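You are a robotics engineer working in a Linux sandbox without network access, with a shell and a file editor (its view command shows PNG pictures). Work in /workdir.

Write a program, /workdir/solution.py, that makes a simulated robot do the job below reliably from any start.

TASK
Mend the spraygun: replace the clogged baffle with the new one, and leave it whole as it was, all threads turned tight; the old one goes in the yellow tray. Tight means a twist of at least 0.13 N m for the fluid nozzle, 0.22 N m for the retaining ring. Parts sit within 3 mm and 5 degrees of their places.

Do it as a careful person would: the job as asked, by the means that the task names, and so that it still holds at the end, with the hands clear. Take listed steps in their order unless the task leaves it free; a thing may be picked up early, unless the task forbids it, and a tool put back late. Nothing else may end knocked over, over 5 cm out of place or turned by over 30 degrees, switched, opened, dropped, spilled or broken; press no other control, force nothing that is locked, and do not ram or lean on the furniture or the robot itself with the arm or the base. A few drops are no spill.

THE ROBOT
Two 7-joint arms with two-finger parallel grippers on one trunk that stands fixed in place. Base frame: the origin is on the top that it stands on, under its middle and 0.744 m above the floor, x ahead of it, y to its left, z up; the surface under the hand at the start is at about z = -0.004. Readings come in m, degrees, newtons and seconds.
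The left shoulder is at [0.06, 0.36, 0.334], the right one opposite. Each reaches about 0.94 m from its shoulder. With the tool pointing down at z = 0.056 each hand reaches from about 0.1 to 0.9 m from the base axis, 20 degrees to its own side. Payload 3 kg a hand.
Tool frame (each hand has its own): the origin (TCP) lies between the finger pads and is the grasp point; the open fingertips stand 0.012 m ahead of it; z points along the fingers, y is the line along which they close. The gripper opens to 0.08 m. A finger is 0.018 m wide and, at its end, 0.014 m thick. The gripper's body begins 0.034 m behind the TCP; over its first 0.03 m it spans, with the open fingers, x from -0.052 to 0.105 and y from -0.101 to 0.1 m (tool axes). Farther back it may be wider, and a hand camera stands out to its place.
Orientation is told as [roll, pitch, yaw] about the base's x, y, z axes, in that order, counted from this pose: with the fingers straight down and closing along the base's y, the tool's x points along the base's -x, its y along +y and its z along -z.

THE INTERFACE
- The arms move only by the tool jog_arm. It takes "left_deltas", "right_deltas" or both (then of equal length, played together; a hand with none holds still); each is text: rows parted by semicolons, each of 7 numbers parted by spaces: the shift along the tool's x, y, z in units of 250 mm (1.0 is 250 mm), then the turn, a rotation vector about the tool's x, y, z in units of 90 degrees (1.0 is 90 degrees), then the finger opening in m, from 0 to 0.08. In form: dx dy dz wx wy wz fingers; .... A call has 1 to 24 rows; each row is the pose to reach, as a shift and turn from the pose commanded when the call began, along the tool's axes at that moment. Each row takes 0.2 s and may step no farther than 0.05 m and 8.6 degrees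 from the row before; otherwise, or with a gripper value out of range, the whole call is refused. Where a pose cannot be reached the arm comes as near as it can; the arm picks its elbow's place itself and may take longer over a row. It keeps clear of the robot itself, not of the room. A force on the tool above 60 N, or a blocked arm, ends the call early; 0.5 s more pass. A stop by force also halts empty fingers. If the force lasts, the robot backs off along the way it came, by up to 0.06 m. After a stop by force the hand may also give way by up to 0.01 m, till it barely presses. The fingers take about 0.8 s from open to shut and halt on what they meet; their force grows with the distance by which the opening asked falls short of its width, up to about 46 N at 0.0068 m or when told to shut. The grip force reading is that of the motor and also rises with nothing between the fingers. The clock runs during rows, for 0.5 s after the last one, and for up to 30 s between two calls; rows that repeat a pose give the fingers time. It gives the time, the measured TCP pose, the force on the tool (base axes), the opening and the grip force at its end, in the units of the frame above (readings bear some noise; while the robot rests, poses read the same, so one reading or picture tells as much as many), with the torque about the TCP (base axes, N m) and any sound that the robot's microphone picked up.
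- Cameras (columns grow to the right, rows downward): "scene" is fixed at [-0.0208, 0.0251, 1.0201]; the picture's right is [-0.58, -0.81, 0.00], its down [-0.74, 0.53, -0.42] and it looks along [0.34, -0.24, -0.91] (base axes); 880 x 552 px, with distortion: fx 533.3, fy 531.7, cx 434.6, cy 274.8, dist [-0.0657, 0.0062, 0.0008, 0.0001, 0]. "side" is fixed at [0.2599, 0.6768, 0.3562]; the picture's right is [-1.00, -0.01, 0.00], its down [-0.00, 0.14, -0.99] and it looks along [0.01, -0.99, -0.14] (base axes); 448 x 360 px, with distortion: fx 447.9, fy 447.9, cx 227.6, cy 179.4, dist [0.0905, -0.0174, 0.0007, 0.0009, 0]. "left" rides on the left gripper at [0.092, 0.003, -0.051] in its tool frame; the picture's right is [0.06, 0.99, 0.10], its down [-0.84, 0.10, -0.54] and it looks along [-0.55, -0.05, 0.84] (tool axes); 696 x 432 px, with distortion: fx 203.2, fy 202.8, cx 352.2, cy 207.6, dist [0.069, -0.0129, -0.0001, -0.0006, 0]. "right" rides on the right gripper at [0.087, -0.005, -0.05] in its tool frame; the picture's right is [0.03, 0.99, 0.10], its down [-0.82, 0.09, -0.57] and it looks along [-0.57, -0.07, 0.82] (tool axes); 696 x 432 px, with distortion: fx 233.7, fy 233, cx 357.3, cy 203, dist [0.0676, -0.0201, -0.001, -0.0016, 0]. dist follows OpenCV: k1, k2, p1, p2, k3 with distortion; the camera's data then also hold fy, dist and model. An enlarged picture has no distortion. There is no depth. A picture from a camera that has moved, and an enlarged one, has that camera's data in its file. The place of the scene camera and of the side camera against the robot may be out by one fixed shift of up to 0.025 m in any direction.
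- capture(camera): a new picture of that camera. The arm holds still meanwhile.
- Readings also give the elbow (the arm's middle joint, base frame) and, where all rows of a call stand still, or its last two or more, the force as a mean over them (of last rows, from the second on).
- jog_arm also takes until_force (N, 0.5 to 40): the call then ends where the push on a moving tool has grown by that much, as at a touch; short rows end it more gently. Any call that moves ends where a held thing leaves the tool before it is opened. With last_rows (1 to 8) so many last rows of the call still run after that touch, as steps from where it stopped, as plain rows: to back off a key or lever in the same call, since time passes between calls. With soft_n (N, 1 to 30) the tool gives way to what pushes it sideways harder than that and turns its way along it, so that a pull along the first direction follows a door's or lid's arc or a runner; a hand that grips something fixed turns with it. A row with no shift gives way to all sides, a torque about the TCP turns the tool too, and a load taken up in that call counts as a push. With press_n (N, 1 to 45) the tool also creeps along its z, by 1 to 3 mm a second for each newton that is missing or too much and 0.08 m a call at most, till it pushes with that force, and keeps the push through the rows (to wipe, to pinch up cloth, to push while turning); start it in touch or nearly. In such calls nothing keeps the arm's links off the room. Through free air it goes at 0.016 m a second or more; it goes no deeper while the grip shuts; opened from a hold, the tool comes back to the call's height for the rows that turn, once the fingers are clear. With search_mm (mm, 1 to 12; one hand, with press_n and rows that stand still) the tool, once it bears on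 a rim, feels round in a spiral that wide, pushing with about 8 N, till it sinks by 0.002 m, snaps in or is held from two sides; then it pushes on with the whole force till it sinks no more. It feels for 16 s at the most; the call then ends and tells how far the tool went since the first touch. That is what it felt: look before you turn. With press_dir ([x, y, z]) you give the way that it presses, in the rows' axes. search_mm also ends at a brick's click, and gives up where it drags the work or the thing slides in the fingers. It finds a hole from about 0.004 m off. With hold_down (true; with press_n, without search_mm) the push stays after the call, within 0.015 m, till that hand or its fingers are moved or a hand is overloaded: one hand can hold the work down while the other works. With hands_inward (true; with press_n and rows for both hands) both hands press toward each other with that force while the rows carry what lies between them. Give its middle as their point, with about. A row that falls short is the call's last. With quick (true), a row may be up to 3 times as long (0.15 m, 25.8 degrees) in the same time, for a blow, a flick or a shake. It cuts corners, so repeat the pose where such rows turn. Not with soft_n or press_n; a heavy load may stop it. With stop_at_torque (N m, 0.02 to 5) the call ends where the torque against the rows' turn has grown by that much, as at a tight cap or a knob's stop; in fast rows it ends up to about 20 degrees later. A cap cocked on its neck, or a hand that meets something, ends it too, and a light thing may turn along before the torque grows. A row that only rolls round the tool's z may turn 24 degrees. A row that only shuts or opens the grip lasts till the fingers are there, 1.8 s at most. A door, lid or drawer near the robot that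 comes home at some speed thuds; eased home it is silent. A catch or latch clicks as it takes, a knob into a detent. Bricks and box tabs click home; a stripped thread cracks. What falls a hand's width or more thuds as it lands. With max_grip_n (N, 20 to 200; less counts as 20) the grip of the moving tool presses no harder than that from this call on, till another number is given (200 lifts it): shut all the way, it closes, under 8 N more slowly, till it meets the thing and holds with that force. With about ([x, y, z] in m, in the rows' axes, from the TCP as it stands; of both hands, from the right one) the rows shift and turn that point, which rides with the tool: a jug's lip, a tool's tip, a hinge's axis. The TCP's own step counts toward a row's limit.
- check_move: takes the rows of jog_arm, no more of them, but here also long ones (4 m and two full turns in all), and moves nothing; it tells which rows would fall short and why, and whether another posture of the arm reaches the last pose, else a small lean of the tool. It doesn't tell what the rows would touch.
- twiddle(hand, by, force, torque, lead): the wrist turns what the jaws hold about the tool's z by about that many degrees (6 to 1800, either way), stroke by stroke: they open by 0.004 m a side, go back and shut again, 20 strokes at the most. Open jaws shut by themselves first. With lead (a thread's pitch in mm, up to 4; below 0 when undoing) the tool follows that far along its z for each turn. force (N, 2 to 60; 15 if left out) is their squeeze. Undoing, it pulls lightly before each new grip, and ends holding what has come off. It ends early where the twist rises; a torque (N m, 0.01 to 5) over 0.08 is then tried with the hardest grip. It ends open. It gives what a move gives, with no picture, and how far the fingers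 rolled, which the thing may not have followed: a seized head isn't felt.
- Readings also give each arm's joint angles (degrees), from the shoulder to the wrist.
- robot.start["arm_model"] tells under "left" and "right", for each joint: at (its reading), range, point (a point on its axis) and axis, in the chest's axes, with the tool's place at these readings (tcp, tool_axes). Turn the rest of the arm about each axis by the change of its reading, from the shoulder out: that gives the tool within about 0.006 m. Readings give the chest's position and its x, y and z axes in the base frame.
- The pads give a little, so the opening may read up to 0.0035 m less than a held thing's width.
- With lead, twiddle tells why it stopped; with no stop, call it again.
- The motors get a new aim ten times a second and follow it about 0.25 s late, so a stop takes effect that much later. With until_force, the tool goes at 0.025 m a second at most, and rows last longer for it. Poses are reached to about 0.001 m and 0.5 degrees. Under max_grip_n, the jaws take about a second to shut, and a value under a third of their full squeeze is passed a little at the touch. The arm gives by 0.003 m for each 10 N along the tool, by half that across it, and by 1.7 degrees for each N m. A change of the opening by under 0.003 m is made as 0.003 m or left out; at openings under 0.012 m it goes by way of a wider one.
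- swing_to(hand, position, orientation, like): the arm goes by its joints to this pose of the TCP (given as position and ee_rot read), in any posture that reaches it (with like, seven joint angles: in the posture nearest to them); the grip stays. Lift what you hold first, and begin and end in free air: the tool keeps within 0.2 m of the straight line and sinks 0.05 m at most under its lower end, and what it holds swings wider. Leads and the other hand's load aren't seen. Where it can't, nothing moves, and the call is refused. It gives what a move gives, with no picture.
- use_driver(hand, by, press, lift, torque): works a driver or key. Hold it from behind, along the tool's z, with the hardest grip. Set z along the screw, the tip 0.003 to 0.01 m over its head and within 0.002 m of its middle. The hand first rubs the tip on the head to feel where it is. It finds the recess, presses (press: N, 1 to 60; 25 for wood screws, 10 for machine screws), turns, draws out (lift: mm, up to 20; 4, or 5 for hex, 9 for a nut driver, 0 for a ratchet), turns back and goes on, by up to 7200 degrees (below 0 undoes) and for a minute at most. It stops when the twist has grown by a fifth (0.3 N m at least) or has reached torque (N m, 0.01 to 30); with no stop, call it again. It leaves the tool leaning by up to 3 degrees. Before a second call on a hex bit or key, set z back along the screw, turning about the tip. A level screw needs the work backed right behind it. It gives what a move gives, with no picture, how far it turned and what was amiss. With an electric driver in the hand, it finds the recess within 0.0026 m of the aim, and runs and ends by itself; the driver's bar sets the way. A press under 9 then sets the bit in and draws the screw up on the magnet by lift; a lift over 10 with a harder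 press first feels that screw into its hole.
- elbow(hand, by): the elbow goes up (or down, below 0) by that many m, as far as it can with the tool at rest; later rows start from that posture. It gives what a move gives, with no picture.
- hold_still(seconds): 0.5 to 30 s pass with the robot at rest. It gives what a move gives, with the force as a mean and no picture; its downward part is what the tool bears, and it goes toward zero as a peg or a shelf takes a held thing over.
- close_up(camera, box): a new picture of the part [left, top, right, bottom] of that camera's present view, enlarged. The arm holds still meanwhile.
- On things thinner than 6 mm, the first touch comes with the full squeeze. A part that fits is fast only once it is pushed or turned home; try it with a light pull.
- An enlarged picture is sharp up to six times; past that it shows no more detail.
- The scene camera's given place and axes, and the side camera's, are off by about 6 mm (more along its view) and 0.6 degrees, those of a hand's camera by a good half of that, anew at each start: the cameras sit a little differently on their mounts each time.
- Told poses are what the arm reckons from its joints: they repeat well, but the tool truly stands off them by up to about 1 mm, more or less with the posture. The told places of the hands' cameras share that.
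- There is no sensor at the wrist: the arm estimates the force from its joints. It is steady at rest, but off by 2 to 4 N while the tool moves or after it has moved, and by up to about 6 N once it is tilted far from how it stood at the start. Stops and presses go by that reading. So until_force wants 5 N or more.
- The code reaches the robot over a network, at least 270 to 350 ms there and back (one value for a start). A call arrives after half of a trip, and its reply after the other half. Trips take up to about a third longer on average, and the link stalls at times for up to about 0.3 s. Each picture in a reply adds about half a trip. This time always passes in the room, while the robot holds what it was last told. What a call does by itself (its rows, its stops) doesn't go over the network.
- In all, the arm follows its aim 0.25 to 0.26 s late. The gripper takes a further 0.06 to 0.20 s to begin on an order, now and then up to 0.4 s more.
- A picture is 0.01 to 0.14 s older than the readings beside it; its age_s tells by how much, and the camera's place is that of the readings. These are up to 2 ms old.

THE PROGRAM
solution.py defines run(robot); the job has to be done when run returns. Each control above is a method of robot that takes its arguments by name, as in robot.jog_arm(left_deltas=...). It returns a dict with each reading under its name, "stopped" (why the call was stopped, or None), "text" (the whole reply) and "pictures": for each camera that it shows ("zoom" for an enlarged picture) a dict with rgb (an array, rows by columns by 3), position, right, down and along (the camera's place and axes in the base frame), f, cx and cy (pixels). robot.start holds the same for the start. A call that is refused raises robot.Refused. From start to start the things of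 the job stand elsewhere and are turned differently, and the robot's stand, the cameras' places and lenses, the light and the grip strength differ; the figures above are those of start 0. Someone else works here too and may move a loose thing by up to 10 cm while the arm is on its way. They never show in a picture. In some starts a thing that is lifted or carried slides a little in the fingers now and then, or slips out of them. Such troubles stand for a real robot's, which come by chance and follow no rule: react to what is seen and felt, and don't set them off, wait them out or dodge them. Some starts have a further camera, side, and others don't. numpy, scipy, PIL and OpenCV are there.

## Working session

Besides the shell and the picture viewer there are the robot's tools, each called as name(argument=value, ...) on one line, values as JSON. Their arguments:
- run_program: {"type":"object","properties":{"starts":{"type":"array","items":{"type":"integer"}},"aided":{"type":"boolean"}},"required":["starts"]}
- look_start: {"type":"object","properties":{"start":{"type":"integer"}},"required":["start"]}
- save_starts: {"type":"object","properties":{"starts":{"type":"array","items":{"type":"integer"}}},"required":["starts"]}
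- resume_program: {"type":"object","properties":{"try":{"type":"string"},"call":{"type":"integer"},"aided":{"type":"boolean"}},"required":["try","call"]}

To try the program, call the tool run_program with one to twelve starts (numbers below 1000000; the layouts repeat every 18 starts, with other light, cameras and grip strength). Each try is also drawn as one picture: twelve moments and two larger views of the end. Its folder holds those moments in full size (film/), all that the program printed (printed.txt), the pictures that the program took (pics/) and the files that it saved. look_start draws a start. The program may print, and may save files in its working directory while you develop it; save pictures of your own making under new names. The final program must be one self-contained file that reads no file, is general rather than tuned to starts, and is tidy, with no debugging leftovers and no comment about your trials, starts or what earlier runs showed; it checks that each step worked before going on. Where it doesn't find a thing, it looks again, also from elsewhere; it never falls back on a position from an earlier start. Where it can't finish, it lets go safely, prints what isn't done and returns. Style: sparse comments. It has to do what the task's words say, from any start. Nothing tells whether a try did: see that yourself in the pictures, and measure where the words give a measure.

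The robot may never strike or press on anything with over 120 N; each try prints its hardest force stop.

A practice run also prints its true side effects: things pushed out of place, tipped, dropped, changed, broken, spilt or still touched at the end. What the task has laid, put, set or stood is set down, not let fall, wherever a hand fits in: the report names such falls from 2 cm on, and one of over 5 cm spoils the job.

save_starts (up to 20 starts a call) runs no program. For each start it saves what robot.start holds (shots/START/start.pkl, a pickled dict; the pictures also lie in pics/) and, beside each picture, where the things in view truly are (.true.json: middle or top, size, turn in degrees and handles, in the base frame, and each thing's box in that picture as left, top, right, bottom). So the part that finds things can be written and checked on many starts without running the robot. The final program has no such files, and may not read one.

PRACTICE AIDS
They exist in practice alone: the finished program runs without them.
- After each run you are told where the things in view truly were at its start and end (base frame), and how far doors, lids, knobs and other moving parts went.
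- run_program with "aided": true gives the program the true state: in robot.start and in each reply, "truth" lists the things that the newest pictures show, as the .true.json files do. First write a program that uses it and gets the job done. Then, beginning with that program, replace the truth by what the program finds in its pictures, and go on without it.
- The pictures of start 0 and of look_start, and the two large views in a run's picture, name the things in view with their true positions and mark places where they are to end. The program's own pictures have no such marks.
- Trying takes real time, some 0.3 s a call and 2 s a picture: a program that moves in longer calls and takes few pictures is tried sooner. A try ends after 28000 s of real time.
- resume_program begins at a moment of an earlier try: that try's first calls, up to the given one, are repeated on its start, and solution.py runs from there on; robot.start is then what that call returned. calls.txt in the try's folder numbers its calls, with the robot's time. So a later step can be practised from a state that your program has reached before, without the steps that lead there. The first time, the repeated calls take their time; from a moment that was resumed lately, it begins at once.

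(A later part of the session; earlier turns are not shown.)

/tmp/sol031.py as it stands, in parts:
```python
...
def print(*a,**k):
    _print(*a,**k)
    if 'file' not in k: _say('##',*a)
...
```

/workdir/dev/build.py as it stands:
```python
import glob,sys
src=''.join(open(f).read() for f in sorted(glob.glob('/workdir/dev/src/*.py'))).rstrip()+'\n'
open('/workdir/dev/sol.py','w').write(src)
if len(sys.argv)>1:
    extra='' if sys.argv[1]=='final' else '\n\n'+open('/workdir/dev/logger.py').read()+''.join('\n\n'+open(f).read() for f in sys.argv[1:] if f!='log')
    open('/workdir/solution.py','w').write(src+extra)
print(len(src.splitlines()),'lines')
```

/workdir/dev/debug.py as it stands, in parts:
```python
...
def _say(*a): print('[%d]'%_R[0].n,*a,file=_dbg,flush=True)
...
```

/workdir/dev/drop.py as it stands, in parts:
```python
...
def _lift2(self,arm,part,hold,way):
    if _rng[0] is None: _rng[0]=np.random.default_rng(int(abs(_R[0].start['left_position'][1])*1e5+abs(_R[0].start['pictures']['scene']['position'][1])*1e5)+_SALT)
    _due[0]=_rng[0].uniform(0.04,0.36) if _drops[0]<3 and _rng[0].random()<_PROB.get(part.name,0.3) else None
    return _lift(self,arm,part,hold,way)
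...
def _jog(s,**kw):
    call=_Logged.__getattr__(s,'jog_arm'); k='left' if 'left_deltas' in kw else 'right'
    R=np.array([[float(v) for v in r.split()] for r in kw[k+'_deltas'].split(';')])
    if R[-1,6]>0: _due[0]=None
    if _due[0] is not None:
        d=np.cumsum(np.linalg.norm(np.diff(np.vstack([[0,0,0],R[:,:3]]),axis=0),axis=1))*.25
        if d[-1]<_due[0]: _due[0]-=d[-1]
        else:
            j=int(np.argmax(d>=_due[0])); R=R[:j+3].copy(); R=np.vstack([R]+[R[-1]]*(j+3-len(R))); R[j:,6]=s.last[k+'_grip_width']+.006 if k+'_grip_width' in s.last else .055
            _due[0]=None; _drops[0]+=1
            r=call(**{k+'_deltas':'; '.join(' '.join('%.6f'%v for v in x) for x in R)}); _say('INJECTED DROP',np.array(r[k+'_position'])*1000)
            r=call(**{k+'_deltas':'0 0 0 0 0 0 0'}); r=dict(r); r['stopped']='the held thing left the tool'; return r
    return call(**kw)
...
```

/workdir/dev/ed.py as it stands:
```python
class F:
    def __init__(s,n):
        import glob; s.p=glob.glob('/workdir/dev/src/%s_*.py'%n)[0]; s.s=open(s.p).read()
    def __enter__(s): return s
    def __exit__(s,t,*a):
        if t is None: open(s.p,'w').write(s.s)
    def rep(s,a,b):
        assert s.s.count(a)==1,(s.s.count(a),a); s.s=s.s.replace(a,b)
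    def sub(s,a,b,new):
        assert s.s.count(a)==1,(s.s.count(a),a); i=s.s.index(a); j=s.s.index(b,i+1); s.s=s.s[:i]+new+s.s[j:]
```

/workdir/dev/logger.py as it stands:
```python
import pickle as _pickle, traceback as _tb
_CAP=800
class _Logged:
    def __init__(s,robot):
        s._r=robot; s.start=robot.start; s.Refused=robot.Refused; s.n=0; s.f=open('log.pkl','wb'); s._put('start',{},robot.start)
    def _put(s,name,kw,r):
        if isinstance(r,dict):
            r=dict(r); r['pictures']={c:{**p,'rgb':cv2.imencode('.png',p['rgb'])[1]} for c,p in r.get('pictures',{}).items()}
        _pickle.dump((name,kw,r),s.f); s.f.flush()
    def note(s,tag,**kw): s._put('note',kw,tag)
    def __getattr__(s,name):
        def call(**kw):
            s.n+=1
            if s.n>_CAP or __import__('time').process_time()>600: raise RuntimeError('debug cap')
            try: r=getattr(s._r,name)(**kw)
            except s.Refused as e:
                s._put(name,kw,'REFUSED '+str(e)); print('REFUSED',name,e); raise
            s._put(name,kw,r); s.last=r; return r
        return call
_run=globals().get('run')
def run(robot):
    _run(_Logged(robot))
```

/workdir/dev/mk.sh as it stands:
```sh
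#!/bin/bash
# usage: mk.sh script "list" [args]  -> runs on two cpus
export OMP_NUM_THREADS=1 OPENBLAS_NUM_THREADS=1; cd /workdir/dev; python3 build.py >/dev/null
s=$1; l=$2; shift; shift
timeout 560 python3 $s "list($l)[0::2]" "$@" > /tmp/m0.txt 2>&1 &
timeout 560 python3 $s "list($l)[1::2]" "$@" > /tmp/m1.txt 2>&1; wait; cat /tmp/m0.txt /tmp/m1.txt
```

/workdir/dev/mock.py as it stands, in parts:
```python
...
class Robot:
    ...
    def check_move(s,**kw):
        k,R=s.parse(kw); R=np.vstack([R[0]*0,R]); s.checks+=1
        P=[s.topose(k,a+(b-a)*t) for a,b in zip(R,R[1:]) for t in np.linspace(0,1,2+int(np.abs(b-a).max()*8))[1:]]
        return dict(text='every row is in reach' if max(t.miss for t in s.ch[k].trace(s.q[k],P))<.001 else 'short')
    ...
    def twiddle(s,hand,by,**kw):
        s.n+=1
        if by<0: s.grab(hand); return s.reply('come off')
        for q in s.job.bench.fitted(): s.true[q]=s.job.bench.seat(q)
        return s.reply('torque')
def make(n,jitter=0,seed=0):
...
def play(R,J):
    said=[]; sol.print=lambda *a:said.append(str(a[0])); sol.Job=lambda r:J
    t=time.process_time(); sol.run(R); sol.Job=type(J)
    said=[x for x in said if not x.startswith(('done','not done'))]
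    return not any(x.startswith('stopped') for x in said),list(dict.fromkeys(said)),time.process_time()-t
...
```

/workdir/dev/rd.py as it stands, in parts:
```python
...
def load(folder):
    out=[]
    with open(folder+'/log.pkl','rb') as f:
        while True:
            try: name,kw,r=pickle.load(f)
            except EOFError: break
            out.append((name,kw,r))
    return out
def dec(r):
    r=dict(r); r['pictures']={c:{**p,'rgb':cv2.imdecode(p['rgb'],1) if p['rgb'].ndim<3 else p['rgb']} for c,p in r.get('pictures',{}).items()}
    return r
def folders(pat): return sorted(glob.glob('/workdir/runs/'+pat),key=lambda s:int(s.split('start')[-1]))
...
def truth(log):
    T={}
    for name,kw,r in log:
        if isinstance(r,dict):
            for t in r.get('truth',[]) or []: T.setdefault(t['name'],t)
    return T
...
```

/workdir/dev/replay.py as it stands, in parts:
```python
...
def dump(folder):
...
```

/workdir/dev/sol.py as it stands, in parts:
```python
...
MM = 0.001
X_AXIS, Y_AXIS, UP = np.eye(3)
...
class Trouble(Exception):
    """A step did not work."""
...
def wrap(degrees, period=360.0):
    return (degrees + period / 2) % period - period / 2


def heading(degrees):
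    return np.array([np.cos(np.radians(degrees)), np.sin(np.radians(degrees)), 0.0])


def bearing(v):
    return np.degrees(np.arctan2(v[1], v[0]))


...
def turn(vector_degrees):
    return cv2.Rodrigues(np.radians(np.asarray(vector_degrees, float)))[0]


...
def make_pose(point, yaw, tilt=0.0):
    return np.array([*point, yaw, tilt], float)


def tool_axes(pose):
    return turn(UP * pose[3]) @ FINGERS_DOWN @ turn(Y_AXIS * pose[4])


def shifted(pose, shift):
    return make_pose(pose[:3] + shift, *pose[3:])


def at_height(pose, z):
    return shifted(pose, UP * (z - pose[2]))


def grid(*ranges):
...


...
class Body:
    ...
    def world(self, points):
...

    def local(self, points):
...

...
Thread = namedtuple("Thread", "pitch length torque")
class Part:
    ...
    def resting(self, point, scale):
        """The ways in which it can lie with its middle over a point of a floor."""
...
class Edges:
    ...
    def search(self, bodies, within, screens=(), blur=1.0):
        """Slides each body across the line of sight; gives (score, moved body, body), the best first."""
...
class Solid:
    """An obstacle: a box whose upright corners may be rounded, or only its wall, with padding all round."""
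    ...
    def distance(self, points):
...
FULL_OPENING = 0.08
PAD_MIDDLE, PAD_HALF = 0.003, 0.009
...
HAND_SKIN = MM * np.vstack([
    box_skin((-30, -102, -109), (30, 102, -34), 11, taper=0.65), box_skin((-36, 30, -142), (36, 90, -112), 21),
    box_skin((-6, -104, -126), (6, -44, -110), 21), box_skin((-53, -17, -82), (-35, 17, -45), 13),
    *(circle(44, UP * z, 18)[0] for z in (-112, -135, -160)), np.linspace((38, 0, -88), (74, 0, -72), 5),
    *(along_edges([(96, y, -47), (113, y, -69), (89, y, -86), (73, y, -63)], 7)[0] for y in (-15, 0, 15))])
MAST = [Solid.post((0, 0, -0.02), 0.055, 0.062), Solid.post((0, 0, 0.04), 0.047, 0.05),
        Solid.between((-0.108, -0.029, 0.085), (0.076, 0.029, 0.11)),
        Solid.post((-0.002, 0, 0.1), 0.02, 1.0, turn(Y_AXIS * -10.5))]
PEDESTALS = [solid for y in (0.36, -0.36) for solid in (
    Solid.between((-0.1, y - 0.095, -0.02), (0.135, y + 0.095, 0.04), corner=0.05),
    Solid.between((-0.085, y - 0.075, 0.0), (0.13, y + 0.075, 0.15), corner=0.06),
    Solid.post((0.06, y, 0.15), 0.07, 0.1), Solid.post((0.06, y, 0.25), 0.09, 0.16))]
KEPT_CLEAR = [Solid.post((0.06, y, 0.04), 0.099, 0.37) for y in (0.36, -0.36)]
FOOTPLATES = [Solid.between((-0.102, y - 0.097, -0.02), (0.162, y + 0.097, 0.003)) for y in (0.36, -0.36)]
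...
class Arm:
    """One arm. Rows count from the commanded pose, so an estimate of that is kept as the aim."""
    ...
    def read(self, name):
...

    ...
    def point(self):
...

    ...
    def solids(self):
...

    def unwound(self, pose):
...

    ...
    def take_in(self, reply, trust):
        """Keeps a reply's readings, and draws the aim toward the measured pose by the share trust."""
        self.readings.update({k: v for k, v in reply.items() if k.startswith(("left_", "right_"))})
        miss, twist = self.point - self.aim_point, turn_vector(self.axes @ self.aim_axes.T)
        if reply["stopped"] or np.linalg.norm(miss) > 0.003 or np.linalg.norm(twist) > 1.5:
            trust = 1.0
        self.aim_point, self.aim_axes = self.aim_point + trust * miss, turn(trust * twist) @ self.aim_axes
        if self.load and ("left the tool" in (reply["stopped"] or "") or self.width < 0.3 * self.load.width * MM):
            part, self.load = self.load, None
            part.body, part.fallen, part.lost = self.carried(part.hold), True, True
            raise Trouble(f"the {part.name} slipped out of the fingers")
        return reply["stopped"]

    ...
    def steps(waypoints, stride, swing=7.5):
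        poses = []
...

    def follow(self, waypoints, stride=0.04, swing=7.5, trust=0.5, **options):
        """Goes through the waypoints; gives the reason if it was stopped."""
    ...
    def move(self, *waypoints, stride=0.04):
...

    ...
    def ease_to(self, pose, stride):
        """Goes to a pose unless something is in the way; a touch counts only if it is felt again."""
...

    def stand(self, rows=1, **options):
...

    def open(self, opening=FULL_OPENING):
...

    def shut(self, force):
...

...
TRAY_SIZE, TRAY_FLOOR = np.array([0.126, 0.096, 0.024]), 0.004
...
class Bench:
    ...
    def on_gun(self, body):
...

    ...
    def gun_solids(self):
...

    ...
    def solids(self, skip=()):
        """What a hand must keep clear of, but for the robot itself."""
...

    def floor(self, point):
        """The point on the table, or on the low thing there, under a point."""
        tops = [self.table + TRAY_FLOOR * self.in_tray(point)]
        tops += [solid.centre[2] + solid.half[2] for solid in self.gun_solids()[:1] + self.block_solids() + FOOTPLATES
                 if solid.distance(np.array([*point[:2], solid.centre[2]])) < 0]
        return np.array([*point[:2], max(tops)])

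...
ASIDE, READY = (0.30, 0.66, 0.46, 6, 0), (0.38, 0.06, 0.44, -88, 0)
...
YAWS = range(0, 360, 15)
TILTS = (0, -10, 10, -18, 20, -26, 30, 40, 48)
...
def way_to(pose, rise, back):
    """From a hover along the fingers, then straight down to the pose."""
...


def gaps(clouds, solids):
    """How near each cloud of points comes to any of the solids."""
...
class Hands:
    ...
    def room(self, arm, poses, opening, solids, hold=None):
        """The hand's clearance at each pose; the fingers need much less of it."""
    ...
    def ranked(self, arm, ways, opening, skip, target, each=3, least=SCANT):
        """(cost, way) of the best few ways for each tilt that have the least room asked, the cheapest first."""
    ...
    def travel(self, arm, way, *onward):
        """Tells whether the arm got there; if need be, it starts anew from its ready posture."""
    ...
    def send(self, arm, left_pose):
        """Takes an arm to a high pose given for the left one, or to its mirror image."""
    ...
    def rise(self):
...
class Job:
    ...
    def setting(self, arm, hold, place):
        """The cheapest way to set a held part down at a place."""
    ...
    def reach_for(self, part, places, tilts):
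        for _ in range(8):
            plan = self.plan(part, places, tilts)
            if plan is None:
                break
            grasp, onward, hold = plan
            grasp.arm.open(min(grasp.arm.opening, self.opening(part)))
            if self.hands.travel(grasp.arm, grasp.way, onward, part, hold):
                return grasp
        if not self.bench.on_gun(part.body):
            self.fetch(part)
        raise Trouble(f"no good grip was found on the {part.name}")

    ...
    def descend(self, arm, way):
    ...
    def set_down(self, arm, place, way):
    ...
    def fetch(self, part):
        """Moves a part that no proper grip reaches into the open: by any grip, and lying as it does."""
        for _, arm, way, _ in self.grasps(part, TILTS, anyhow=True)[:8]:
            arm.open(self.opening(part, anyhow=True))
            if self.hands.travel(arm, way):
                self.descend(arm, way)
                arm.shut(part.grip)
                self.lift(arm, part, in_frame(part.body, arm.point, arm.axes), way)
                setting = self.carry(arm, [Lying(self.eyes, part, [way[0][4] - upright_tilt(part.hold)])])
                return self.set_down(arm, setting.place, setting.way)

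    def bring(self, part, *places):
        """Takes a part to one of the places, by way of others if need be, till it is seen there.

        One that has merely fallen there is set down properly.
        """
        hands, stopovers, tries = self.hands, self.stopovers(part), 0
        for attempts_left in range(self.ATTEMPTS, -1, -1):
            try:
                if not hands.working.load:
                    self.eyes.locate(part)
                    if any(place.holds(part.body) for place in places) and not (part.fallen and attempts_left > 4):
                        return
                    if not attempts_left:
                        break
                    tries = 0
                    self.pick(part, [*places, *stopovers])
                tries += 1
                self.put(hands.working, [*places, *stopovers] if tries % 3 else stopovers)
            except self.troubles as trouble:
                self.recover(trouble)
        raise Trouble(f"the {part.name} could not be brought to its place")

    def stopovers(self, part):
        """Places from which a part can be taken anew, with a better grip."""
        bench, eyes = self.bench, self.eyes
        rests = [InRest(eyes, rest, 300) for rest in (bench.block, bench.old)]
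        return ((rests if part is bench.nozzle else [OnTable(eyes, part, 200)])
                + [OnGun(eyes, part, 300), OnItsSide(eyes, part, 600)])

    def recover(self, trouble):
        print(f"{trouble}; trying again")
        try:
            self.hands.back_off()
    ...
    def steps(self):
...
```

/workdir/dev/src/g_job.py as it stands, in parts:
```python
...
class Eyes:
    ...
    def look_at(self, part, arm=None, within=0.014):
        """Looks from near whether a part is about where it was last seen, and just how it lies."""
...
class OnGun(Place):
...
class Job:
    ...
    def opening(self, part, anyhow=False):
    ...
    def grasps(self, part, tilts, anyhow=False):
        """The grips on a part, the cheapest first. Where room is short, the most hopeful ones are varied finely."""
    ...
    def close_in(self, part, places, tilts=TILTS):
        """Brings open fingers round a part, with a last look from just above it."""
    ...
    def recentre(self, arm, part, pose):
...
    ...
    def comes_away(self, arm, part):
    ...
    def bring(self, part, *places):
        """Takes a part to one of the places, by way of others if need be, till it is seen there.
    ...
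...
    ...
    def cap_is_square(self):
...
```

```bash
cd /workdir/dev && grep -n "def tighten" -A 28 src/g_job.py | head -5; grep -q "sunk" src/g_job.py || python3 - <<'E'
from ed import F
with F('b') as f:
    pass
with F('e') as f:
    f.rep("Thread(1.25, 4.5, 0.36)","Thread(1.25, 4.5, 0.22)")
    f.rep("Thread(1.0, 2.7, 0.2)","Thread(1.0, 2.7, 0.13)")
with F('g') as f:
    f.sub("    def recentre(","    def comes_away(",'''    def recentre(self, arm, part, pose):
        """The hand wanders over the strokes of a twiddle, and its wrist can run out of room."""
        arm.open(self.opening(part))
        arm.move(at_height(pose, max(pose[2], arm.point[2])), stride=0.004)
        if arm.point[2] > pose[2] + MM:
            arm.ease_to(pose, 0.002)

''')
    f.rep("                self.recentre(arm, part, pose)\n        raise Trouble(f\"the {part.name} did not come off",
          "                self.recentre(arm, part, shifted(pose, UP * min(undone, thread.length) * MM))\n        raise Trouble(f\"the {part.name} did not come off")
    f.rep("""        undone = (part.body.origin - self.bench.seat(part, arm.gun).origin)[2] / MM
""","""        undone = (part.body.origin - self.bench.seat(part, arm.gun).origin)[2] / MM
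        pose = shifted(pose, -UP * undone * MM)
""")
    f.sub("    def tighten(","    def cap_is_square(",'''    def tighten(self, part, margin):
        """Screws a part down till it takes its twist, with a margin, twice over, and is seen on its seat."""
        arm, way = self.close_in(part, [], (0,))
        thread, seat = part.thread, self.bench.seat(part, arm.gun)
        proud, stops = (part.body.origin - seat.origin)[2] / MM, 0
        home = shifted(way[2], -UP * proud * MM)
        for _ in range(14):
            by, force, lead = (360, 25, thread.pitch) if proud > 0 else (60 if stops else 240, 45, 0.2)
            rolled, stopped = arm.twiddle(by=by, force=force, lead=lead, torque=round(margin * thread.torque, 3))
            stops = stops * (rolled < 30) + ("torque" in stopped)
            proud = 0 if stops else proud - thread.pitch * rolled / 360
            if stops == 2 or proud < -3 * thread.pitch:
                break
            pose = shifted(home, UP * max(proud, 0) * MM)
            if stopped and "torque" not in stopped or np.linalg.norm(arm.point - pose[:3]) > 0.002:
                self.recentre(arm, part, pose)
        arm.open(self.opening(part))
        arm.move(at_height(arm.pose, way[0][2]), stride=0.012)
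        part.body = seat
        if not (self.eyes.look_at(part, arm) and part.body.origin[2] < seat.origin[2] + 1.0 * MM):
            raise Trouble(f"the {part.name} did not screw down to its seat")
        if not stops:
            raise Trouble(f"the {part.name} did not take its twist")

''')
    f.rep("""        for _ in range(3):
            self.bring(part, OnGun(self.eyes, part))""","""        for margin in (1.6, 1.6, 1.3, 1.1):
            self.bring(part, OnGun(self.eyes, part))""")
    f.rep("self.tighten(part)","self.tighten(part, margin)")
E
python3 build.py
cat > t_move.py <<'E'
import sys; sys.path.insert(0,'/workdir/dev')
from mock import *
def moved(seed):
    rng=np.random.default_rng(seed); n=seed%18; R,J,B=make(n); b0=B.new.body
    for _ in range(200):
        d=heading(rng.uniform(0,360))*rng.uniform(.05,.1); path=b0.middle+np.outer(np.linspace(.1,1,20),d); path[:,2]=B.table+.003
        gap=np.min([s.distance(path) for s in B.solids([B.new])+MAST+PEDESTALS+FOOTPLATES],0)
        if gap.min()>.0135 and gap[-1]>.02 and path[-1,0]>-.02: break
    B.new.body=R.true[B.new]=b0.moved(d)
    return R,J,B
if __name__=='__main__':
  bad=0;N=0
  for seed in eval(sys.argv[1]):
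    R,J,B=moved(seed); N+=1
    for q in (B.ring,B.cap,B.nozzle,B.old): q.body=None
    g=J.grasps(B.new,TILTS)
    if not g:
        a=J.grasps(B.new,TILTS,anyhow=True); p=B.new.body.middle; bad+=not a
        near={k:round(min(s.distance(p) for s in v)*1000) for k,v in dict(gun=B.gun_solids(),mast=MAST,ped=PEDESTALS,tray=[B.tray],easel=B.easel).items()}
        print(seed,seed%18,'fetch' if a else 'NONE',p[:2],B.gun.local(p)[:2].round(),{k:v for k,v in near.items() if v<75},flush=True)
  print('bad',bad,'of',N)
E
./mk.sh t_move.py "range(216)"
```

```text
665:    def tighten(self, part):
666-        """Screws a part down till it takes the twist twice over, and is seen on its seat."""
667-        arm, way = self.close_in(part, [], (0,))
668-        thread, seat = part.thread, self.bench.seat(part, arm.gun)
669-        home, stops = arm.point[2] + seat.origin[2] - part.body.origin[2], 0
2206 lines
24 6 NONE [ 0.15  -0.065] [-17.  28.] {'gun': 24}
38 2 NONE [ 0.247 -0.011] [-40. -16.] {'gun': 19}
126 0 fetch [ 0.052 -0.243] [ 254. -260.] {'ped': 22}
186 6 NONE [ 0.139 -0.055] [-4. 30.] {'gun': 23}
204 6 NONE [ 0.172 -0.073] [-35.  17.] {'gun': 19}
bad 4 of 108
23 5 NONE [ 0.295 -0.035] [-46.   1.] {'gun': 23}
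81 9 NONE [ 0.078 -0.019] [ 110. -117.] {'mast': 25}
87 15 NONE [ 0.059 -0.056] [  54. -103.] {'gun': 68, 'mast': 26}
99 9 NONE [0.115 0.033] [ 59. -81.] {'gun': 40, 'mast': 65}
105 15 NONE [ 0.086 -0.078] [ 77. -81.] {'gun': 43, 'mast': 61}
153 9 NONE [ 0.093 -0.006] [  97. -103.] {'gun': 62, 'mast': 38}
189 9 NONE [ 0.076 -0.038] [ 129. -118.] {'mast': 30, 'tray': 71}
207 9 NONE [0.121 0.031] [ 61. -76.] {'gun': 34, 'mast': 70}
bad 8 of 108
```

```bash
cd /workdir && cat > dev/probe.py <<'E'
def run(robot):
    J=Job(robot); H=J.hands; arm=H.arms[0]; H.rise(); H.send(H.arms[1],ASIDE); H.send(arm,READY); arm.open(0.04)
    out=[]
    c=np.array([0.06,-0.36,0.012])
    for az in (50,80,105):
        for side,tilt in ((0,0),(0,-10),(0,-18),(0,-26),(180,30),(180,40),(180,48)):
            for dy in (-20,0,20):
                yaw=az+180+side+dy
                P=[arm.unwound(make_pose(c+heading(az)*r,yaw,tilt)) for r in np.arange(0.185,0.084,-0.005)]
                P=[make_pose(p[:3],*P[0][3:]) for p in P]
                pre=arm.steps([arm.pose,at_height(P[0],0.2)],1.0,80)
                rows=(pre+P)[:24]
                try: t=robot.check_move(**arm.rows(rows))['text']
                except robot.Refused as e: t='REFUSED '+str(e)
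                out.append((az,tilt,dy,len(pre),rows,t))
    _pickle.dump(out,open('probe.pkl','wb'))
E
python3 dev/build.py dev/probe.py
```

```text
2206 lines
```

run_program(starts=[115], aided=true)

```text
start 115: the program ran to its end; ended at 28 s after 67 calls; force stops 0; side effects: none; picture: runs/036_start115/film.png
truly, at the start (base frame, m): baffle middle [0.164, -0.258, 0.002], turned -6.0 degrees; air cap middle [0.249, -0.012, 0.176], turned -86.0 degrees; retaining ring middle [0.249, -0.012, 0.153], turned -86.0 degrees; yellow tray top [0.054, -0.161, 0.0], turned -164.0 degrees; leaflet middle [0.536, -0.016, 0.13], turned -76.0 degrees
truly, at the end (base frame, m): baffle middle [0.164, -0.258, 0.002], turned -6.0 degrees; air cap middle [0.249, -0.012, 0.176], turned -86.0 degrees; retaining ring middle [0.249, -0.012, 0.153], turned -86.0 degrees; yellow tray top [0.054, -0.161, 0.0], turned -164.0 degrees; leaflet middle [0.536, -0.016, 0.13], turned -76.0 degrees
```

```bash
cd /workdir && python3 - <<'E'
import pickle,re
o=pickle.load(open('runs/036_start115/probe.pkl','rb'))
print(o[1][5][:900]); print(o[24][5][:600])
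for az,tilt,dy,n,rows,t in o[:0]: print(az,tilt,dy,n,t[:100])
E
```

```text
left hand would fall short: row 1, 2, 3, 4, 5, 6, 7, 8, 9, 10, 11, 12, 13, 14, 15, 16, 17, 18, 19, 20, 21, 22 (row 1: the arm would meet the other arm; short by 0.016 m and 2.0 degrees; no clear posture reaches the last pose from here)
left hand would fall short: row 10, 11, 12, 13, 14, 15, 16, 17, 18, 19, 20, 21, 22 (row 10: the arm would meet the robot's body; short by 0.005 m and 0.0 degrees; no clear posture reaches the last pose from here)
```

```bash
cd /workdir && cat > /tmp/t10.py <<'E'
import pickle,re,sys; sys.path.insert(0,'/workdir/dev')
from sol import *
o=pickle.load(open(sys.argv[1]+'/probe.pkl','rb'))
S=HAND_SKIN/MM
groups={'body':(S[:,2]>-110)&(abs(S[:,0])<31),'box':(S[:,0]<-34)&(S[:,2]>-90),'cam':(S[:,0]>37)&(S[:,2]>-100),'wrist':S[:,2]<=-110}
for az,tilt,dy,n,rows,t in o:
    m=re.search(r'\(row (\d+): ([^;]*); short by ([\d.]+)',t)
    if not m: print(az,tilt,dy,t[:60]); continue
    k=int(m[1])-1; p=rows[k]; r=np.hypot(p[0]-.06,p[1]+.36)+float(m[3])
    if k<=n: print(az,tilt,dy,'early',k,m[2][-12:]); continue
    p=make_pose(np.array([.06,-.36,p[2]])+heading(az)*r,*p[3:]); W=p[:3]+HAND_SKIN@tool_axes(p).T; d=np.hypot(W[:,0]-.06,W[:,1]+.36)
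    print(az,tilt,dy,'r %.0f'%(r*1000),m[2][-12:],' '.join('%s %.0f@%.0f/%.0f'%(g,d[i].min()*1000,W[i][d[i].argmin(),2]*1000,min(s.distance(W[i]).min() for s in PEDESTALS)*1000) for g,i in groups.items()))
E
python3 /tmp/t10.py runs/036_start115
```

```text
50 0 -20 early 0 he other arm
50 0 0 early 0 he other arm
50 0 20 early 0 he other arm
50 -10 -20 r 151 robot's body body 129@49/36 box 103@66/26 cam 201@92/115 wrist 126@129/48
50 -10 0 r 148 robot's body body 135@49/35 box 104@66/26 cam 201@92/113 wrist 125@130/47
50 -10 20 r 151 robot's body body 129@49/29 box 103@66/26 cam 201@92/113 wrist 126@130/48
50 -18 -20 r 144 robot's body body 127@50/35 box 104@71/26 cam 205@84/115 wrist 135@132/57
50 -18 0 r 141 robot's body body 133@50/34 box 105@71/27 cam 204@84/113 wrist 135@132/57
50 -18 20 r 144 robot's body body 127@50/28 box 104@71/26 cam 205@84/112 wrist 135@132/57
50 -26 -20 r 136 robot's body body 125@51/33 box 104@76/26 cam 206@74/113 wrist 143@132/66
50 -26 0 r 132 robot's body body 129@51/31 box 104@76/26 cam 205@74/110 wrist 143@132/65
50 -26 20 r 136 robot's body body 125@51/27 box 104@76/26 cam 206@74/110 wrist 143@132/65
50 30 -20 early 1 he other arm
50 30 0 early 1 he other arm
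50 30 20 early 2 he other arm
50 40 -20 early 1 he other arm
50 40 0 early 1 he other arm
50 40 20 early 2 he other arm
50 48 -20 r 135 robot's body body 139@49/46 box 186@16/90 cam 103@118/25 wrist 185@117/108
50 48 0 r 132 robot's body body 144@49/45 box 189@16/88 cam 103@118/25 wrist 186@120/108
50 48 20 r 135 robot's body body 139@49/39 box 186@16/85 cam 103@118/25 wrist 185@117/107
80 0 -20 early 0 he other arm
80 0 0 r 156 robot's body body 126@121/38 box 103@94/18 cam 194@100/113 wrist 113@124/36
80 0 20 r 158 robot's body body 119@121/24 box 102@94/18 cam 194@100/115 wrist 115@124/38
80 -10 -20 r 150 robot's body body 128@49/28 box 102@66/26 cam 200@92/114 wrist 125@129/47
80 -10 0 r 147 robot's body body 134@49/36 box 103@66/26 cam 200@92/115 wrist 124@130/48
80 -10 20 r 150 robot's body body 128@49/24 box 102@66/26 cam 200@92/117 wrist 125@130/49
80 -18 -20 r 143 robot's body body 126@50/27 box 103@71/26 cam 204@84/113 wrist 134@132/57
80 -18 0 r 139 robot's body body 131@50/34 box 103@71/26 cam 202@84/113 wrist 133@132/56
80 -18 20 r 143 robot's body body 126@50/23 box 103@71/27 cam 204@84/117 wrist 134@132/58
80 -26 -20 r 135 robot's body body 124@51/25 box 103@76/26 cam 205@74/110 wrist 142@132/65
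80 -26 0 r 131 robot's body body 128@51/32 box 103@76/27 cam 204@74/111 wrist 142@132/65
80 -26 20 r 134 robot's body body 123@51/20 box 102@76/27 cam 204@74/114 wrist 141@132/66
80 30 -20 early 2 he shoulder)
80 30 0 early 2 robot's body
80 30 20 r 164 robot's body body 154@51/50 box 211@33/116 cam 100@125/23 wrist 179@127/95
80 40 -20 early 2 he shoulder)
80 40 0 r 146 robot's body body 153@51/55 box 202@24/103 cam 103@113/27 wrist 184@126/108
80 40 20 r 147 robot's body body 145@51/40 box 197@24/102 cam 101@113/25 wrist 182@124/98
80 48 -20 r 134 robot's body body 138@49/38 box 185@16/84 cam 102@118/25 wrist 184@117/107
80 48 0 r 131 robot's body body 143@49/46 box 188@16/89 cam 102@118/26 wrist 185@120/108
80 48 20 r 134 robot's body body 138@49/33 box 185@16/90 cam 102@118/26 wrist 184@117/100
105 0 -20 r 155 robot's body body 116@121/30 box 99@94/17 cam 191@100/110 wrist 110@154/31
105 0 0 r 154 robot's body body 124@121/14 box 101@94/17 cam 192@100/109 wrist 111@124/30
105 0 20 r 164 robot's body body 124@121/5 box 108@94/20 cam 200@100/112 wrist 121@124/28
105 -10 -20 early 0 robot's body
105 -10 0 early 0 robot's body
105 -10 20 early 0 robot's body
105 -18 -20 early 0 robot's body
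105 -18 0 early 0 robot's body
105 -18 20 early 0 robot's body
105 -26 -20 early 0 robot's body
105 -26 0 early 0 robot's body
105 -26 20 early 0 robot's body
105 30 -20 early 2 robot's body
105 30 0 early 2 robot's body
105 30 20 early 1 robot's body
105 40 -20 early 3 robot's body
105 40 0 early 2 robot's body
105 40 20 early 1 robot's body
105 48 -20 early 3 robot's body
105 48 0 early 2 robot's body
105 48 20 early 1 robot's body
```

```bash
cd /workdir/dev; cat > t_rake.py <<'E'
import sys; sys.path.insert(0,'/workdir/dev')
from mock import *; from t_move import moved
def dropped(seed):
    rng=np.random.default_rng(seed); n=seed%18; R,J,B=make(n)
    name=['ring','cap','nozzle','new'][seed//18%4]; q=getattr(B,name)
    lean=rng.choice(q.leans,p={'ring':[.5,.3,.2],'cap':[.3,.5,.15,.05],'nozzle':[.5,.45,.05]}.get(name,[.8,.2]))
    for o in (B.ring,B.cap,B.nozzle,B.old,B.new): o.body=None
    while True:
        p=B.gun.origin+[*rng.normal(0,.07,2),0]; c=[b for b in q.resting(B.floor(p),B.scale) if abs(b.lean-lean)<1]; b=c[rng.integers(len(c))]
        if p[0]>-.01 and min(s.distance(b.world(b.shape.skin)+UP*.001).min() for s in B.solids([q])+MAST+PEDESTALS)>0: q.body=b; return R,J,B,q
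def case(k):
    if k==-1:
        R,J,B=make(7); B.new.body=B.new.body.moved([*(np.array([.086,-.2385])-B.new.body.origin[:2]),0]); B.tray=Solid([.054,-.161,B.table+.012],TRAY_SIZE/2,turn(UP*16),.012,wall=.006)
    elif k<1000: R,J,B=moved(k)
    else: return dropped(k)
    for q in (B.ring,B.cap,B.nozzle,B.old): q.body=None
    return R,J,B,B.new
def rakes(J,part,modes):
    B,H,body=J.bench,J.hands,part.body; skin=body.world(body.shape.creases[0]); solids=B.solids([part])+MAST+PEDESTALS+FOOTPLATES
    tall=B.gun_solids()+B.easel+MAST+KEPT_CLEAR
    def openness(p): return -sum(np.exp(-s.distance(p+UP*.08)/.04) for s in tall)
    out=[]
    for d in YAWS:
        u=heading(d); D=0
        while D<.045 and gaps((skin+UP*.002+u*(D+.01))[None],solids)[0]>0: D+=.01
        gain=np.log(openness(body.middle)/openness(body.middle+u*D))
        if D<.015 or gain<=0: continue
        back=((body.middle-skin)@u).max()+.004
        for opening,face in modes:
            ways=[]
            for yaw in (d+90,d-90):
                for tilt in TILTS:
                    for off in (0,-.007,.007):
                        A=tool_axes(make_pose(UP,yaw,tilt)); pad=B.floor(body.middle)+UP*(PAD_HALF*np.abs(A[2]).sum()+.003)+heading(yaw)*off-u*(back+face)
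                        w=way_to(make_pose(pad-PAD_MIDDLE*A[:,2],yaw,tilt),.016,.05); ways.append(w+[shifted(w[-1],u*(D+.004))])
            for arm in H.arms:
                out+=[(c-300*gain,u*D,opening,face,w[0][3:]) for c,w in H.ranked(arm,ways,opening,[part],body.middle,1)]
    return sorted(out,key=lambda o:o[0])
if __name__=='__main__':
  for k in eval(sys.argv[1]):
    R,J,B,q=case(k)
    ok=lambda:J.grasps(q,TILTS) or J.grasps(q,TILTS,anyhow=True)
    if ok(): continue
    b0=q.body; res=[]
    for modes in ([(.08,-.04)],[(.08,-.04),(.08,.054),(0,.014)]):
        q.body=b0; r='-'
        for i in range(3):
            o=rakes(J,q,modes)
            if not o: r='stuck%d'%i; break
            q.body=q.body.moved(o[0][1])
            if ok(): r='OK%d f%.3f'%(i+1,o[0][3]); break
        res.append(r)
        if r.startswith('OK'): break
    p=b0.middle; near={k:round(min(s.distance(p) for s in v)*1000) for k,v in dict(gun=B.gun_solids(),mast=MAST,ped=PEDESTALS,tray=[B.tray],easel=B.easel).items()}
    print(k,k%18,q.name,round(b0.lean),B.gun.local(p)[:2].round(),{k:v for k,v in near.items() if v<60},res,flush=True)
E
./mk.sh t_rake.py "[-1,24,38,186,204,23,81,87,99,105,153,189,207]+list(range(1008,1008+216))"
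```

```text
-1 17 new baffle 0 [ 193. -161.] {'ped': 27, 'tray': 35} ['OK2 f-0.040']
38 2 new baffle 0 [-40. -16.] {'gun': 19} ['OK1 f-0.040']
204 6 new baffle 0 [-35.  17.] {'gun': 19} ['stuck0', 'stuck0']
81 9 new baffle 0 [ 110. -117.] {'mast': 25} ['stuck0', 'stuck0']
99 9 new baffle 0 [ 59. -81.] {'gun': 40} ['stuck0', 'stuck0']
153 9 new baffle 0 [  97. -103.] {'mast': 38} ['stuck0', 'stuck0']
207 9 new baffle 0 [ 61. -76.] {'gun': 34} ['stuck0', 'stuck0']
1023 15 retaining ring 0 [ 51. -66.] {'gun': 27, 'mast': 55} ['stuck0', 'stuck0']
1035 9 air cap 95 [-4. 31.] {'gun': 21} ['stuck0', 'stuck0']
1045 1 fluid nozzle 133 [-77. -51.] {'mast': 22} ['stuck0', 'stuck0']
1053 9 fluid nozzle 133 [48. 68.] {'gun': 27, 'easel': 20} ['OK1 f-0.040']
1057 13 fluid nozzle 95 [-44.   5.] {'gun': 22, 'mast': 37} ['stuck0', 'stuck0']
1063 1 new baffle 90 [ 26. -78.] {'gun': 41, 'mast': 20} ['stuck0', 'stuck0']
1067 5 new baffle 90 [-2. 46.] {'gun': 20, 'easel': 42} ['stuck0', 'stuck0']
1077 15 new baffle 90 [ 77. -83.] {'gun': 46} ['OK1 f-0.040']
1095 15 retaining ring 0 [ 13. -72.] {'gun': 34, 'mast': 34} ['stuck0', 'stuck0']
1099 1 air cap 0 [ 43. -78.] {'gun': 41, 'mast': 36} ['stuck0', 'stuck0']
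1107 9 air cap 95 [ 45. -98.] {'gun': 57, 'mast': 55} ['OK1 f-0.040']
1121 5 fluid nozzle 95 [-40.  44.] {'gun': 36, 'easel': 41} ['OK1 f-0.040']
1127 11 fluid nozzle 133 [-29.  80.] {'easel': 37} ['stuck0', 'stuck0']
1131 15 fluid nozzle 133 [-21.  19.] {'gun': 13} ['stuck0', 'stuck0']
1145 11 new baffle 0 [-6. 13.] {'gun': 17} ['stuck0', 'stuck0']
1157 5 retaining ring 90 [-14.  62.] {'gun': 40, 'easel': 31} ['stuck0', 'stuck0']
1159 7 retaining ring 180 [-48. -18.] {'gun': 25} ['OK1 f-0.040']
1183 13 air cap 0 [-36.  21.] {'gun': 14, 'mast': 57} ['stuck0', 'stuck0']
1193 5 fluid nozzle 95 [21. 22.] {'gun': 9} ['stuck0', 'stuck0']
1199 11 fluid nozzle 53 [25. 25.] {'gun': 12} ['stuck0', 'stuck0']
1201 13 fluid nozzle 95 [-25. -32.] {'gun': 26, 'mast': 20} ['stuck0', 'stuck0']
1203 15 fluid nozzle 95 [  4. -47.] {'gun': 16} ['stuck0', 'stuck0']
24 6 new baffle 0 [-17.  28.] {'gun': 24} ['stuck0', 'stuck0']
186 6 new baffle 0 [-4. 30.] {'gun': 23} ['stuck0', 'stuck0']
23 5 new baffle 0 [-46.   1.] {'gun': 23} ['stuck0', 'stuck0']
87 15 new baffle 0 [  54. -103.] {'mast': 26} ['stuck0', 'stuck0']
105 15 new baffle 0 [ 77. -81.] {'gun': 43} ['stuck0', 'stuck0']
189 9 new baffle 0 [ 129. -118.] {'mast': 30} ['stuck0', 'stuck0']
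1016 8 retaining ring 0 [-57. -10.] {'gun': 33} ['OK1 f-0.040']
1038 12 air cap 95 [-54.  17.] {'gun': 29} ['stuck0', 'stuck0']
1050 6 fluid nozzle 95 [-35.  -4.] {'gun': 14} ['stuck0', 'stuck0']
1052 8 fluid nozzle 95 [-17. -32.] {'gun': 25} ['stuck0', 'stuck0']
1054 10 fluid nozzle 95 [148.  68.] {'gun': 34, 'mast': 16} ['stuck0', 'stuck0']
1092 12 retaining ring 0 [-29. -98.] {'mast': 23, 'tray': 33} ['stuck0', 'stuck0']
1102 4 air cap 95 [-46. -53.] {'gun': 49} ['OK1 f-0.040']
1106 8 air cap 95 [-13.  32.] {'gun': 24, 'easel': 38} ['stuck0', 'stuck0']
1108 10 air cap 95 [148.  41.] {'gun': 21, 'mast': 26} ['stuck1', 'stuck1']
1114 16 air cap 0 [-33.  23.] {'gun': 14} ['stuck0', 'stuck0']
1124 8 fluid nozzle 95 [-21.  39.] {'gun': 32, 'easel': 29} ['stuck0', 'stuck0']
1138 4 new baffle 0 [-16.  -8.] {'gun': 16} ['stuck0', 'stuck0']
1142 8 new baffle 0 [20. 34.] {'gun': 6, 'easel': 38} ['stuck0', 'stuck0']
1148 14 new baffle 90 [-53.  -6.] {'gun': 30} ['OK1 f-0.040']
1160 8 retaining ring 0 [-57.   1.] {'gun': 33} ['stuck0', 'OK1 f0.054']
1190 2 fluid nozzle 95 [-25. -39.] {'gun': 29} ['OK1 f-0.040']
1200 12 fluid nozzle 133 [  7. -73.] {'gun': 35, 'tray': 28} ['stuck0', 'stuck0']
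1206 0 new baffle 0 [4. 2.] {'gun': 13} ['stuck0', 'stuck0']
1216 10 new baffle 0 [-34.  45.] {'gun': 38} ['stuck0', 'stuck0']
1220 14 new baffle 0 [-4. -3.] {'gun': 17} ['stuck0', 'stuck0']
```

```bash
cd /workdir && cat > dev/slips.py <<'E'
import sys; sys.path.insert(0,'/workdir/dev')
from rd import *
np.set_printoptions(precision=0,suppress=True)
for pat in sys.argv[1:]:
  for f in folders(pat):
    try: L=[(n,k,{a:b for a,b in r.items() if a!='pictures'}) for n,k,r in load(f) if isinstance(r,dict)]
    except Exception: continue
    T=truth(L); g=T.get('retaining ring')
    if not g: continue
    o=np.array(g['centre']); c,s=np.cos(np.radians(g['yaw'])),np.sin(np.radians(g['yaw'])); A=np.array([[c,-s,0],[s,c,0],[0,0,1]]); o[2]=0
    names=[l.split('## the ')[1].split(' slipped')[0].replace('new ','') for l in open(f+'/debug.txt') if 'slipped' in l] if glob.glob(f+'/debug.txt') else []
    for i,(n,k,r) in enumerate(L):
        if 'left the tool' in (r.get('stopped') or ''):
            h='left' if 'left_deltas' in k else 'right'; nm=names.pop(0) if names else '?'
            land=[t['centre'] for _,_,q in L[i+2:i+14] for t in q.get('truth') or [] if t['name']==nm]
            print(f[-12:],i,nm,'at',(np.array(r[h+'_position'])-o)@A*1000,'->',land and (np.array(land[min(2,len(land)-1)])-o)@A*1000)
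E
python3 dev/slips.py '025_*' '026_*' '030_*' '035_*'; grep -h -A12 "slipped" runs/035_start115/debug.txt | cut -c1-170 | head -30
```

```text
/025_start39 115 air cap at [-37. 106. 222.] -> [-213.   84.   11.]
/026_start12 121 air cap at [289. -69.  47.] -> [296. -80.  14.]
/026_start12 229 clogged baffle at [ 37. 144. 166.] -> [14. 64.  3.]
s/030_start0 141 fluid nozzle at [-58.  40. 234.] -> [-53.  67.   7.]
/030_start15 84 retaining ring at [ -0.  -0. 212.] -> [  0.   0. 155.]
035_start113 325 air cap at [-217. -134.   79.] -> [-217. -126.   11.]
035_start115 129 air cap at [ -0.  -1. 221.] -> [  0.   0. 176.]
035_start115 145 air cap at [ -0.   1. 220.] -> [  1.  -0. 176.]
035_start121 290 retaining ring at [277.  88.  72.] -> [272.  95.  11.]
[129] ## the air cap slipped out of the fingers; trying again
[132] sight_on_gun cap sup 0.71 o [249.1 -12.2 161. ] d [ 0.3 -0.1 -0.1] lean 0.3 yaw -82.8 s 1.115 rng 0.18 n 20 t 0.9
[136] reach_for air cap left 0 0.0 [ 249.   -12.3  179.1 -105.     0. ] [-51.1  34.8 114.4 147.  -38.8  56.1 -13. ] t 4.4
[137] sight_on_gun cap sup 0.69 o [249.  -12.2 160.9] d [ 0.3 -0.1 -0.1] lean 0.6 yaw -82.8 s 1.115 rng 0.15 n 20 t 0.8
[144] shut left w 26.4 35.5 [248.9 -12.6 178.6]
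[145] ## the air cap slipped out of the fingers; trying again
[148] sight_on_gun cap sup 0.71 o [249.4 -12.4 161.3] d [ 0.6 -0.3  0.3] lean 0.3 yaw -83.9 s 1.115 rng 0.18 n 20 t 0.8
[151] reach_for air cap left 0 0.0 [ 249.3  -12.5  179.5 -105.     0. ] [-50.8  35.1 114.2 146.9 -39.2  56.2 -12.8] t 2.4
[152] sight_on_gun cap sup 0.71 o [249.2 -12.4 161.4] d [ 0.5 -0.3  0.4] lean 0.5 yaw 96.1 s 1.115 rng 0.15 n 20 t 0.8
[159] shut left w 26.4 35.4 [249.3 -12.2 179.8]
[161] sight_in_hand cap sup 0.64 o [-1.7  0.4 20. ] d [-1.6  0.4  1.6] lean -0.5 yaw -21.4 s 1.115 rng 0.11 n 21 t 0.8
[161] look_in_hand => o [-1.7  0.4 20. ] lean -0.5
[164] carry OnTable 31 [154.8  24.5  16.6 -30.   -0.5] t 1.1
[166] sight_in_hand cap sup 0.63 o [-1.8 -0.  19.5] d [-0.1 -0.4 -0.4] lean -0.3 yaw -21.2 s 1.115 rng 0.11 n 21 t 0.7
[166] look_in_hand => o [-1.8 -0.  19.5] lean -0.3
[172] feel left TOUCH [0.8 0.2 9. ] [-0.5 -0.2  1.1]
[172] lower OnTable True off [0.8 0.2 1. ] [155.   24.9  16.2 -30.   -0.3]
[175] sight_loose cap sup 0.70 o [156.9  24.2  -2.7] d [-0.5  0.1  0.6] lean 0.5 yaw -8.1 s 1.115 rng 0.15 n 216 t 2.9
```

```bash
cd /workdir/dev && python3 - <<'E'
from ed import F
with F('e') as f:
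    f.rep('''    def floor(self, point):''','''    def crampedness(self, point):
        """Grows as tall things, or the table's edge behind the robot, come nearer to a point."""
        apart = [solid.distance(point + UP * 0.08) for solid in self.gun_solids() + self.easel + MAST + KEPT_CLEAR]
        return np.log(np.exp(-np.array(apart + [point[0] + 0.05]) / 0.04).sum())

    def floor(self, point):''')
with F('g') as f:
    f.rep('''        if not self.bench.on_gun(part.body):
            self.fetch(part)
''','''        if not self.bench.on_gun(part.body) and not self.fetch(part):
            self.rake(part)
''')
    f.rep('''                return self.set_down(arm, setting.place, setting.way)
''','''                self.set_down(arm, setting.place, setting.way)
                return True
        return False

    def rakes(self, part, direction):
        """(cost, arm, way) for sweeping a part toward more room with one finger of the open jaws."""
        bench, middle, along = self.bench, part.body.middle, heading(direction)
        skin, path = part.body.world(part.shape.creases[0]), np.outer(np.arange(6) * 0.01, along)
        clear = gaps(skin + UP * 0.002 + path[1:, None], bench.solids([part]) + MAST + PEDESTALS + FOOTPLATES) > 0
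        sweep = path[np.cumprod(clear).sum()]
        gain = bench.crampedness(middle) - bench.crampedness(middle + sweep)
        if gain <= 0 or sweep @ along < 0.015:
            return []
        centre = bench.floor(middle) + along * (FULL_OPENING / 2 - ((middle - skin) @ along).max() - 0.004)
        ways = []
        for yaw, tilt, aside in grid([direction - 90, direction + 90], TILTS, [0, -0.007, 0.007]):
            axes = tool_axes(make_pose(centre, yaw, tilt))
            pad = centre + aside * heading(yaw) + UP * (PAD_HALF * np.abs(axes[2]).sum() + 0.003)
            way = way_to(make_pose(pad - PAD_MIDDLE * axes[:, 2], yaw, tilt), 0.016, 0.05)
            ways.append(way + [shifted(way[-1], sweep + 0.003 * along)])
        return [(cost - 300 * gain, arm, way) for arm in self.hands.arms
                for cost, way in self.hands.ranked(arm, ways, FULL_OPENING, [part], middle, 1)]

    def rake(self, part):
        rakes = [rake for direction in YAWS for rake in self.rakes(part, direction)]
        for _, arm, way in sorted(rakes, key=lambda rake: rake[0])[:8]:
            arm.open()
            if self.hands.travel(arm, way):
                self.descend(arm, way)
                arm.ease_to(way[3], 0.003)
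                part.body = part.body.moved(arm.point - way[2][:3])
                arm.move(*way[2::-1], stride=0.01)
                return
''')
E
cat > t_rake2.py <<'E'
import sys; sys.path.insert(0,'/workdir/dev')
from mock import *; from t_move import moved
for k in eval(sys.argv[1]):
    if k==-1:
        R,J,B=make(7); R.true[B.new]=B.new.body=B.new.body.moved([*(np.array([.086,-.2385])-B.new.body.origin[:2]),0]); B.tray=Solid([.054,-.161,B.table+.012],TRAY_SIZE/2,turn(UP*16),.012,wall=.006)
    else: R,J,B=moved(k)
    rk=J.rake
    def rake(q): rk(q); R.true[q]=q.body; R.log.append(' RAKE%s%s'%(q.body.middle[:2],J.hands.working.pose[3:].round()))
    J.rake=rake
    ok,said,t=play(R,J); print(k,ok,'cpu %.0f'%t,''.join(R.log)[:400],said,flush=True)
E
./mk.sh t_rake2.py "[-1,38]" | grep -v LIMIT
cat > gauge.py <<'E'
_tw=Arm.twiddle; _did=[False]
def _gauged(s,**k):
    r=_tw(s,**k)
    if k['by']==60 and 'torque' in r[1] and r[0]<30:
        s.shut(200); s.stand(3); p=s.pose; M=[]
        m0=s.read('moment')[2]
        for a in list(np.arange(.5,6,.5))+list(np.arange(6,40,2.)):
            s.follow([make_pose(p[:3],p[3]+a,p[4])],trust=0); M.append((wrap(bearing(s.axes[:,1])-90-p[3]),s.read('moment')[2]))
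        _say('GAUGE',k['torque'],'m0 %.2f'%m0,'g',s.read('grip_force'),' '.join('%.1f:%.2f'%m for m in M))
        _tw(s,**dict(k,by=240)); r=_tw(s,**k)
    return r
Arm.twiddle=_gauged
_CAP=1000
E
cd /workdir; python3 dev/build.py dev/debug.py dev/gauge.py
```

```text
-1 True cpu 31  rin:l(-105,0)>OnTable(-135,0) cap:l(-105,0)>OnTable(-30,0) noz:l(-105,0)>InRestnoz(-29,0) clo:l(-105,20)>InTray(-240,19) RAKE[ 0.07  -0.222][-135.  -26.] RAKE[ 0.121 -0.209][-75. -18.] new:l(-74,-10)>OnGun(-104,-10) noz:l(-30,0)>OnGun(-105,0) noz:l(-105,0) cap:l(-29,0)>OnGun(-104,0) rin:l(-135,0)>OnGun(-105,0) rin:l(-105,0) ['no good grip was found on the new baffle; trying again']
38 True cpu 19  rin:l(-105,0)>OnTable(-75,0) cap:l(-105,0)>OnTable(-74,0) noz:l(-105,0)>InRestnoz(-90,0) clo:l(-105,0)>InTray(-119,0) RAKE[0.247 0.042][180.  20.] new:r(150,10)>OnGun(104,9) noz:r(105,0)>OnGun(105,0) noz:r(105,0) cap:r(120,0)>OnGun(90,0) rin:r(89,0)>OnGun(105,0) rin:r(105,0) ['no good grip was found on the new baffle; trying again']
2243 lines
```

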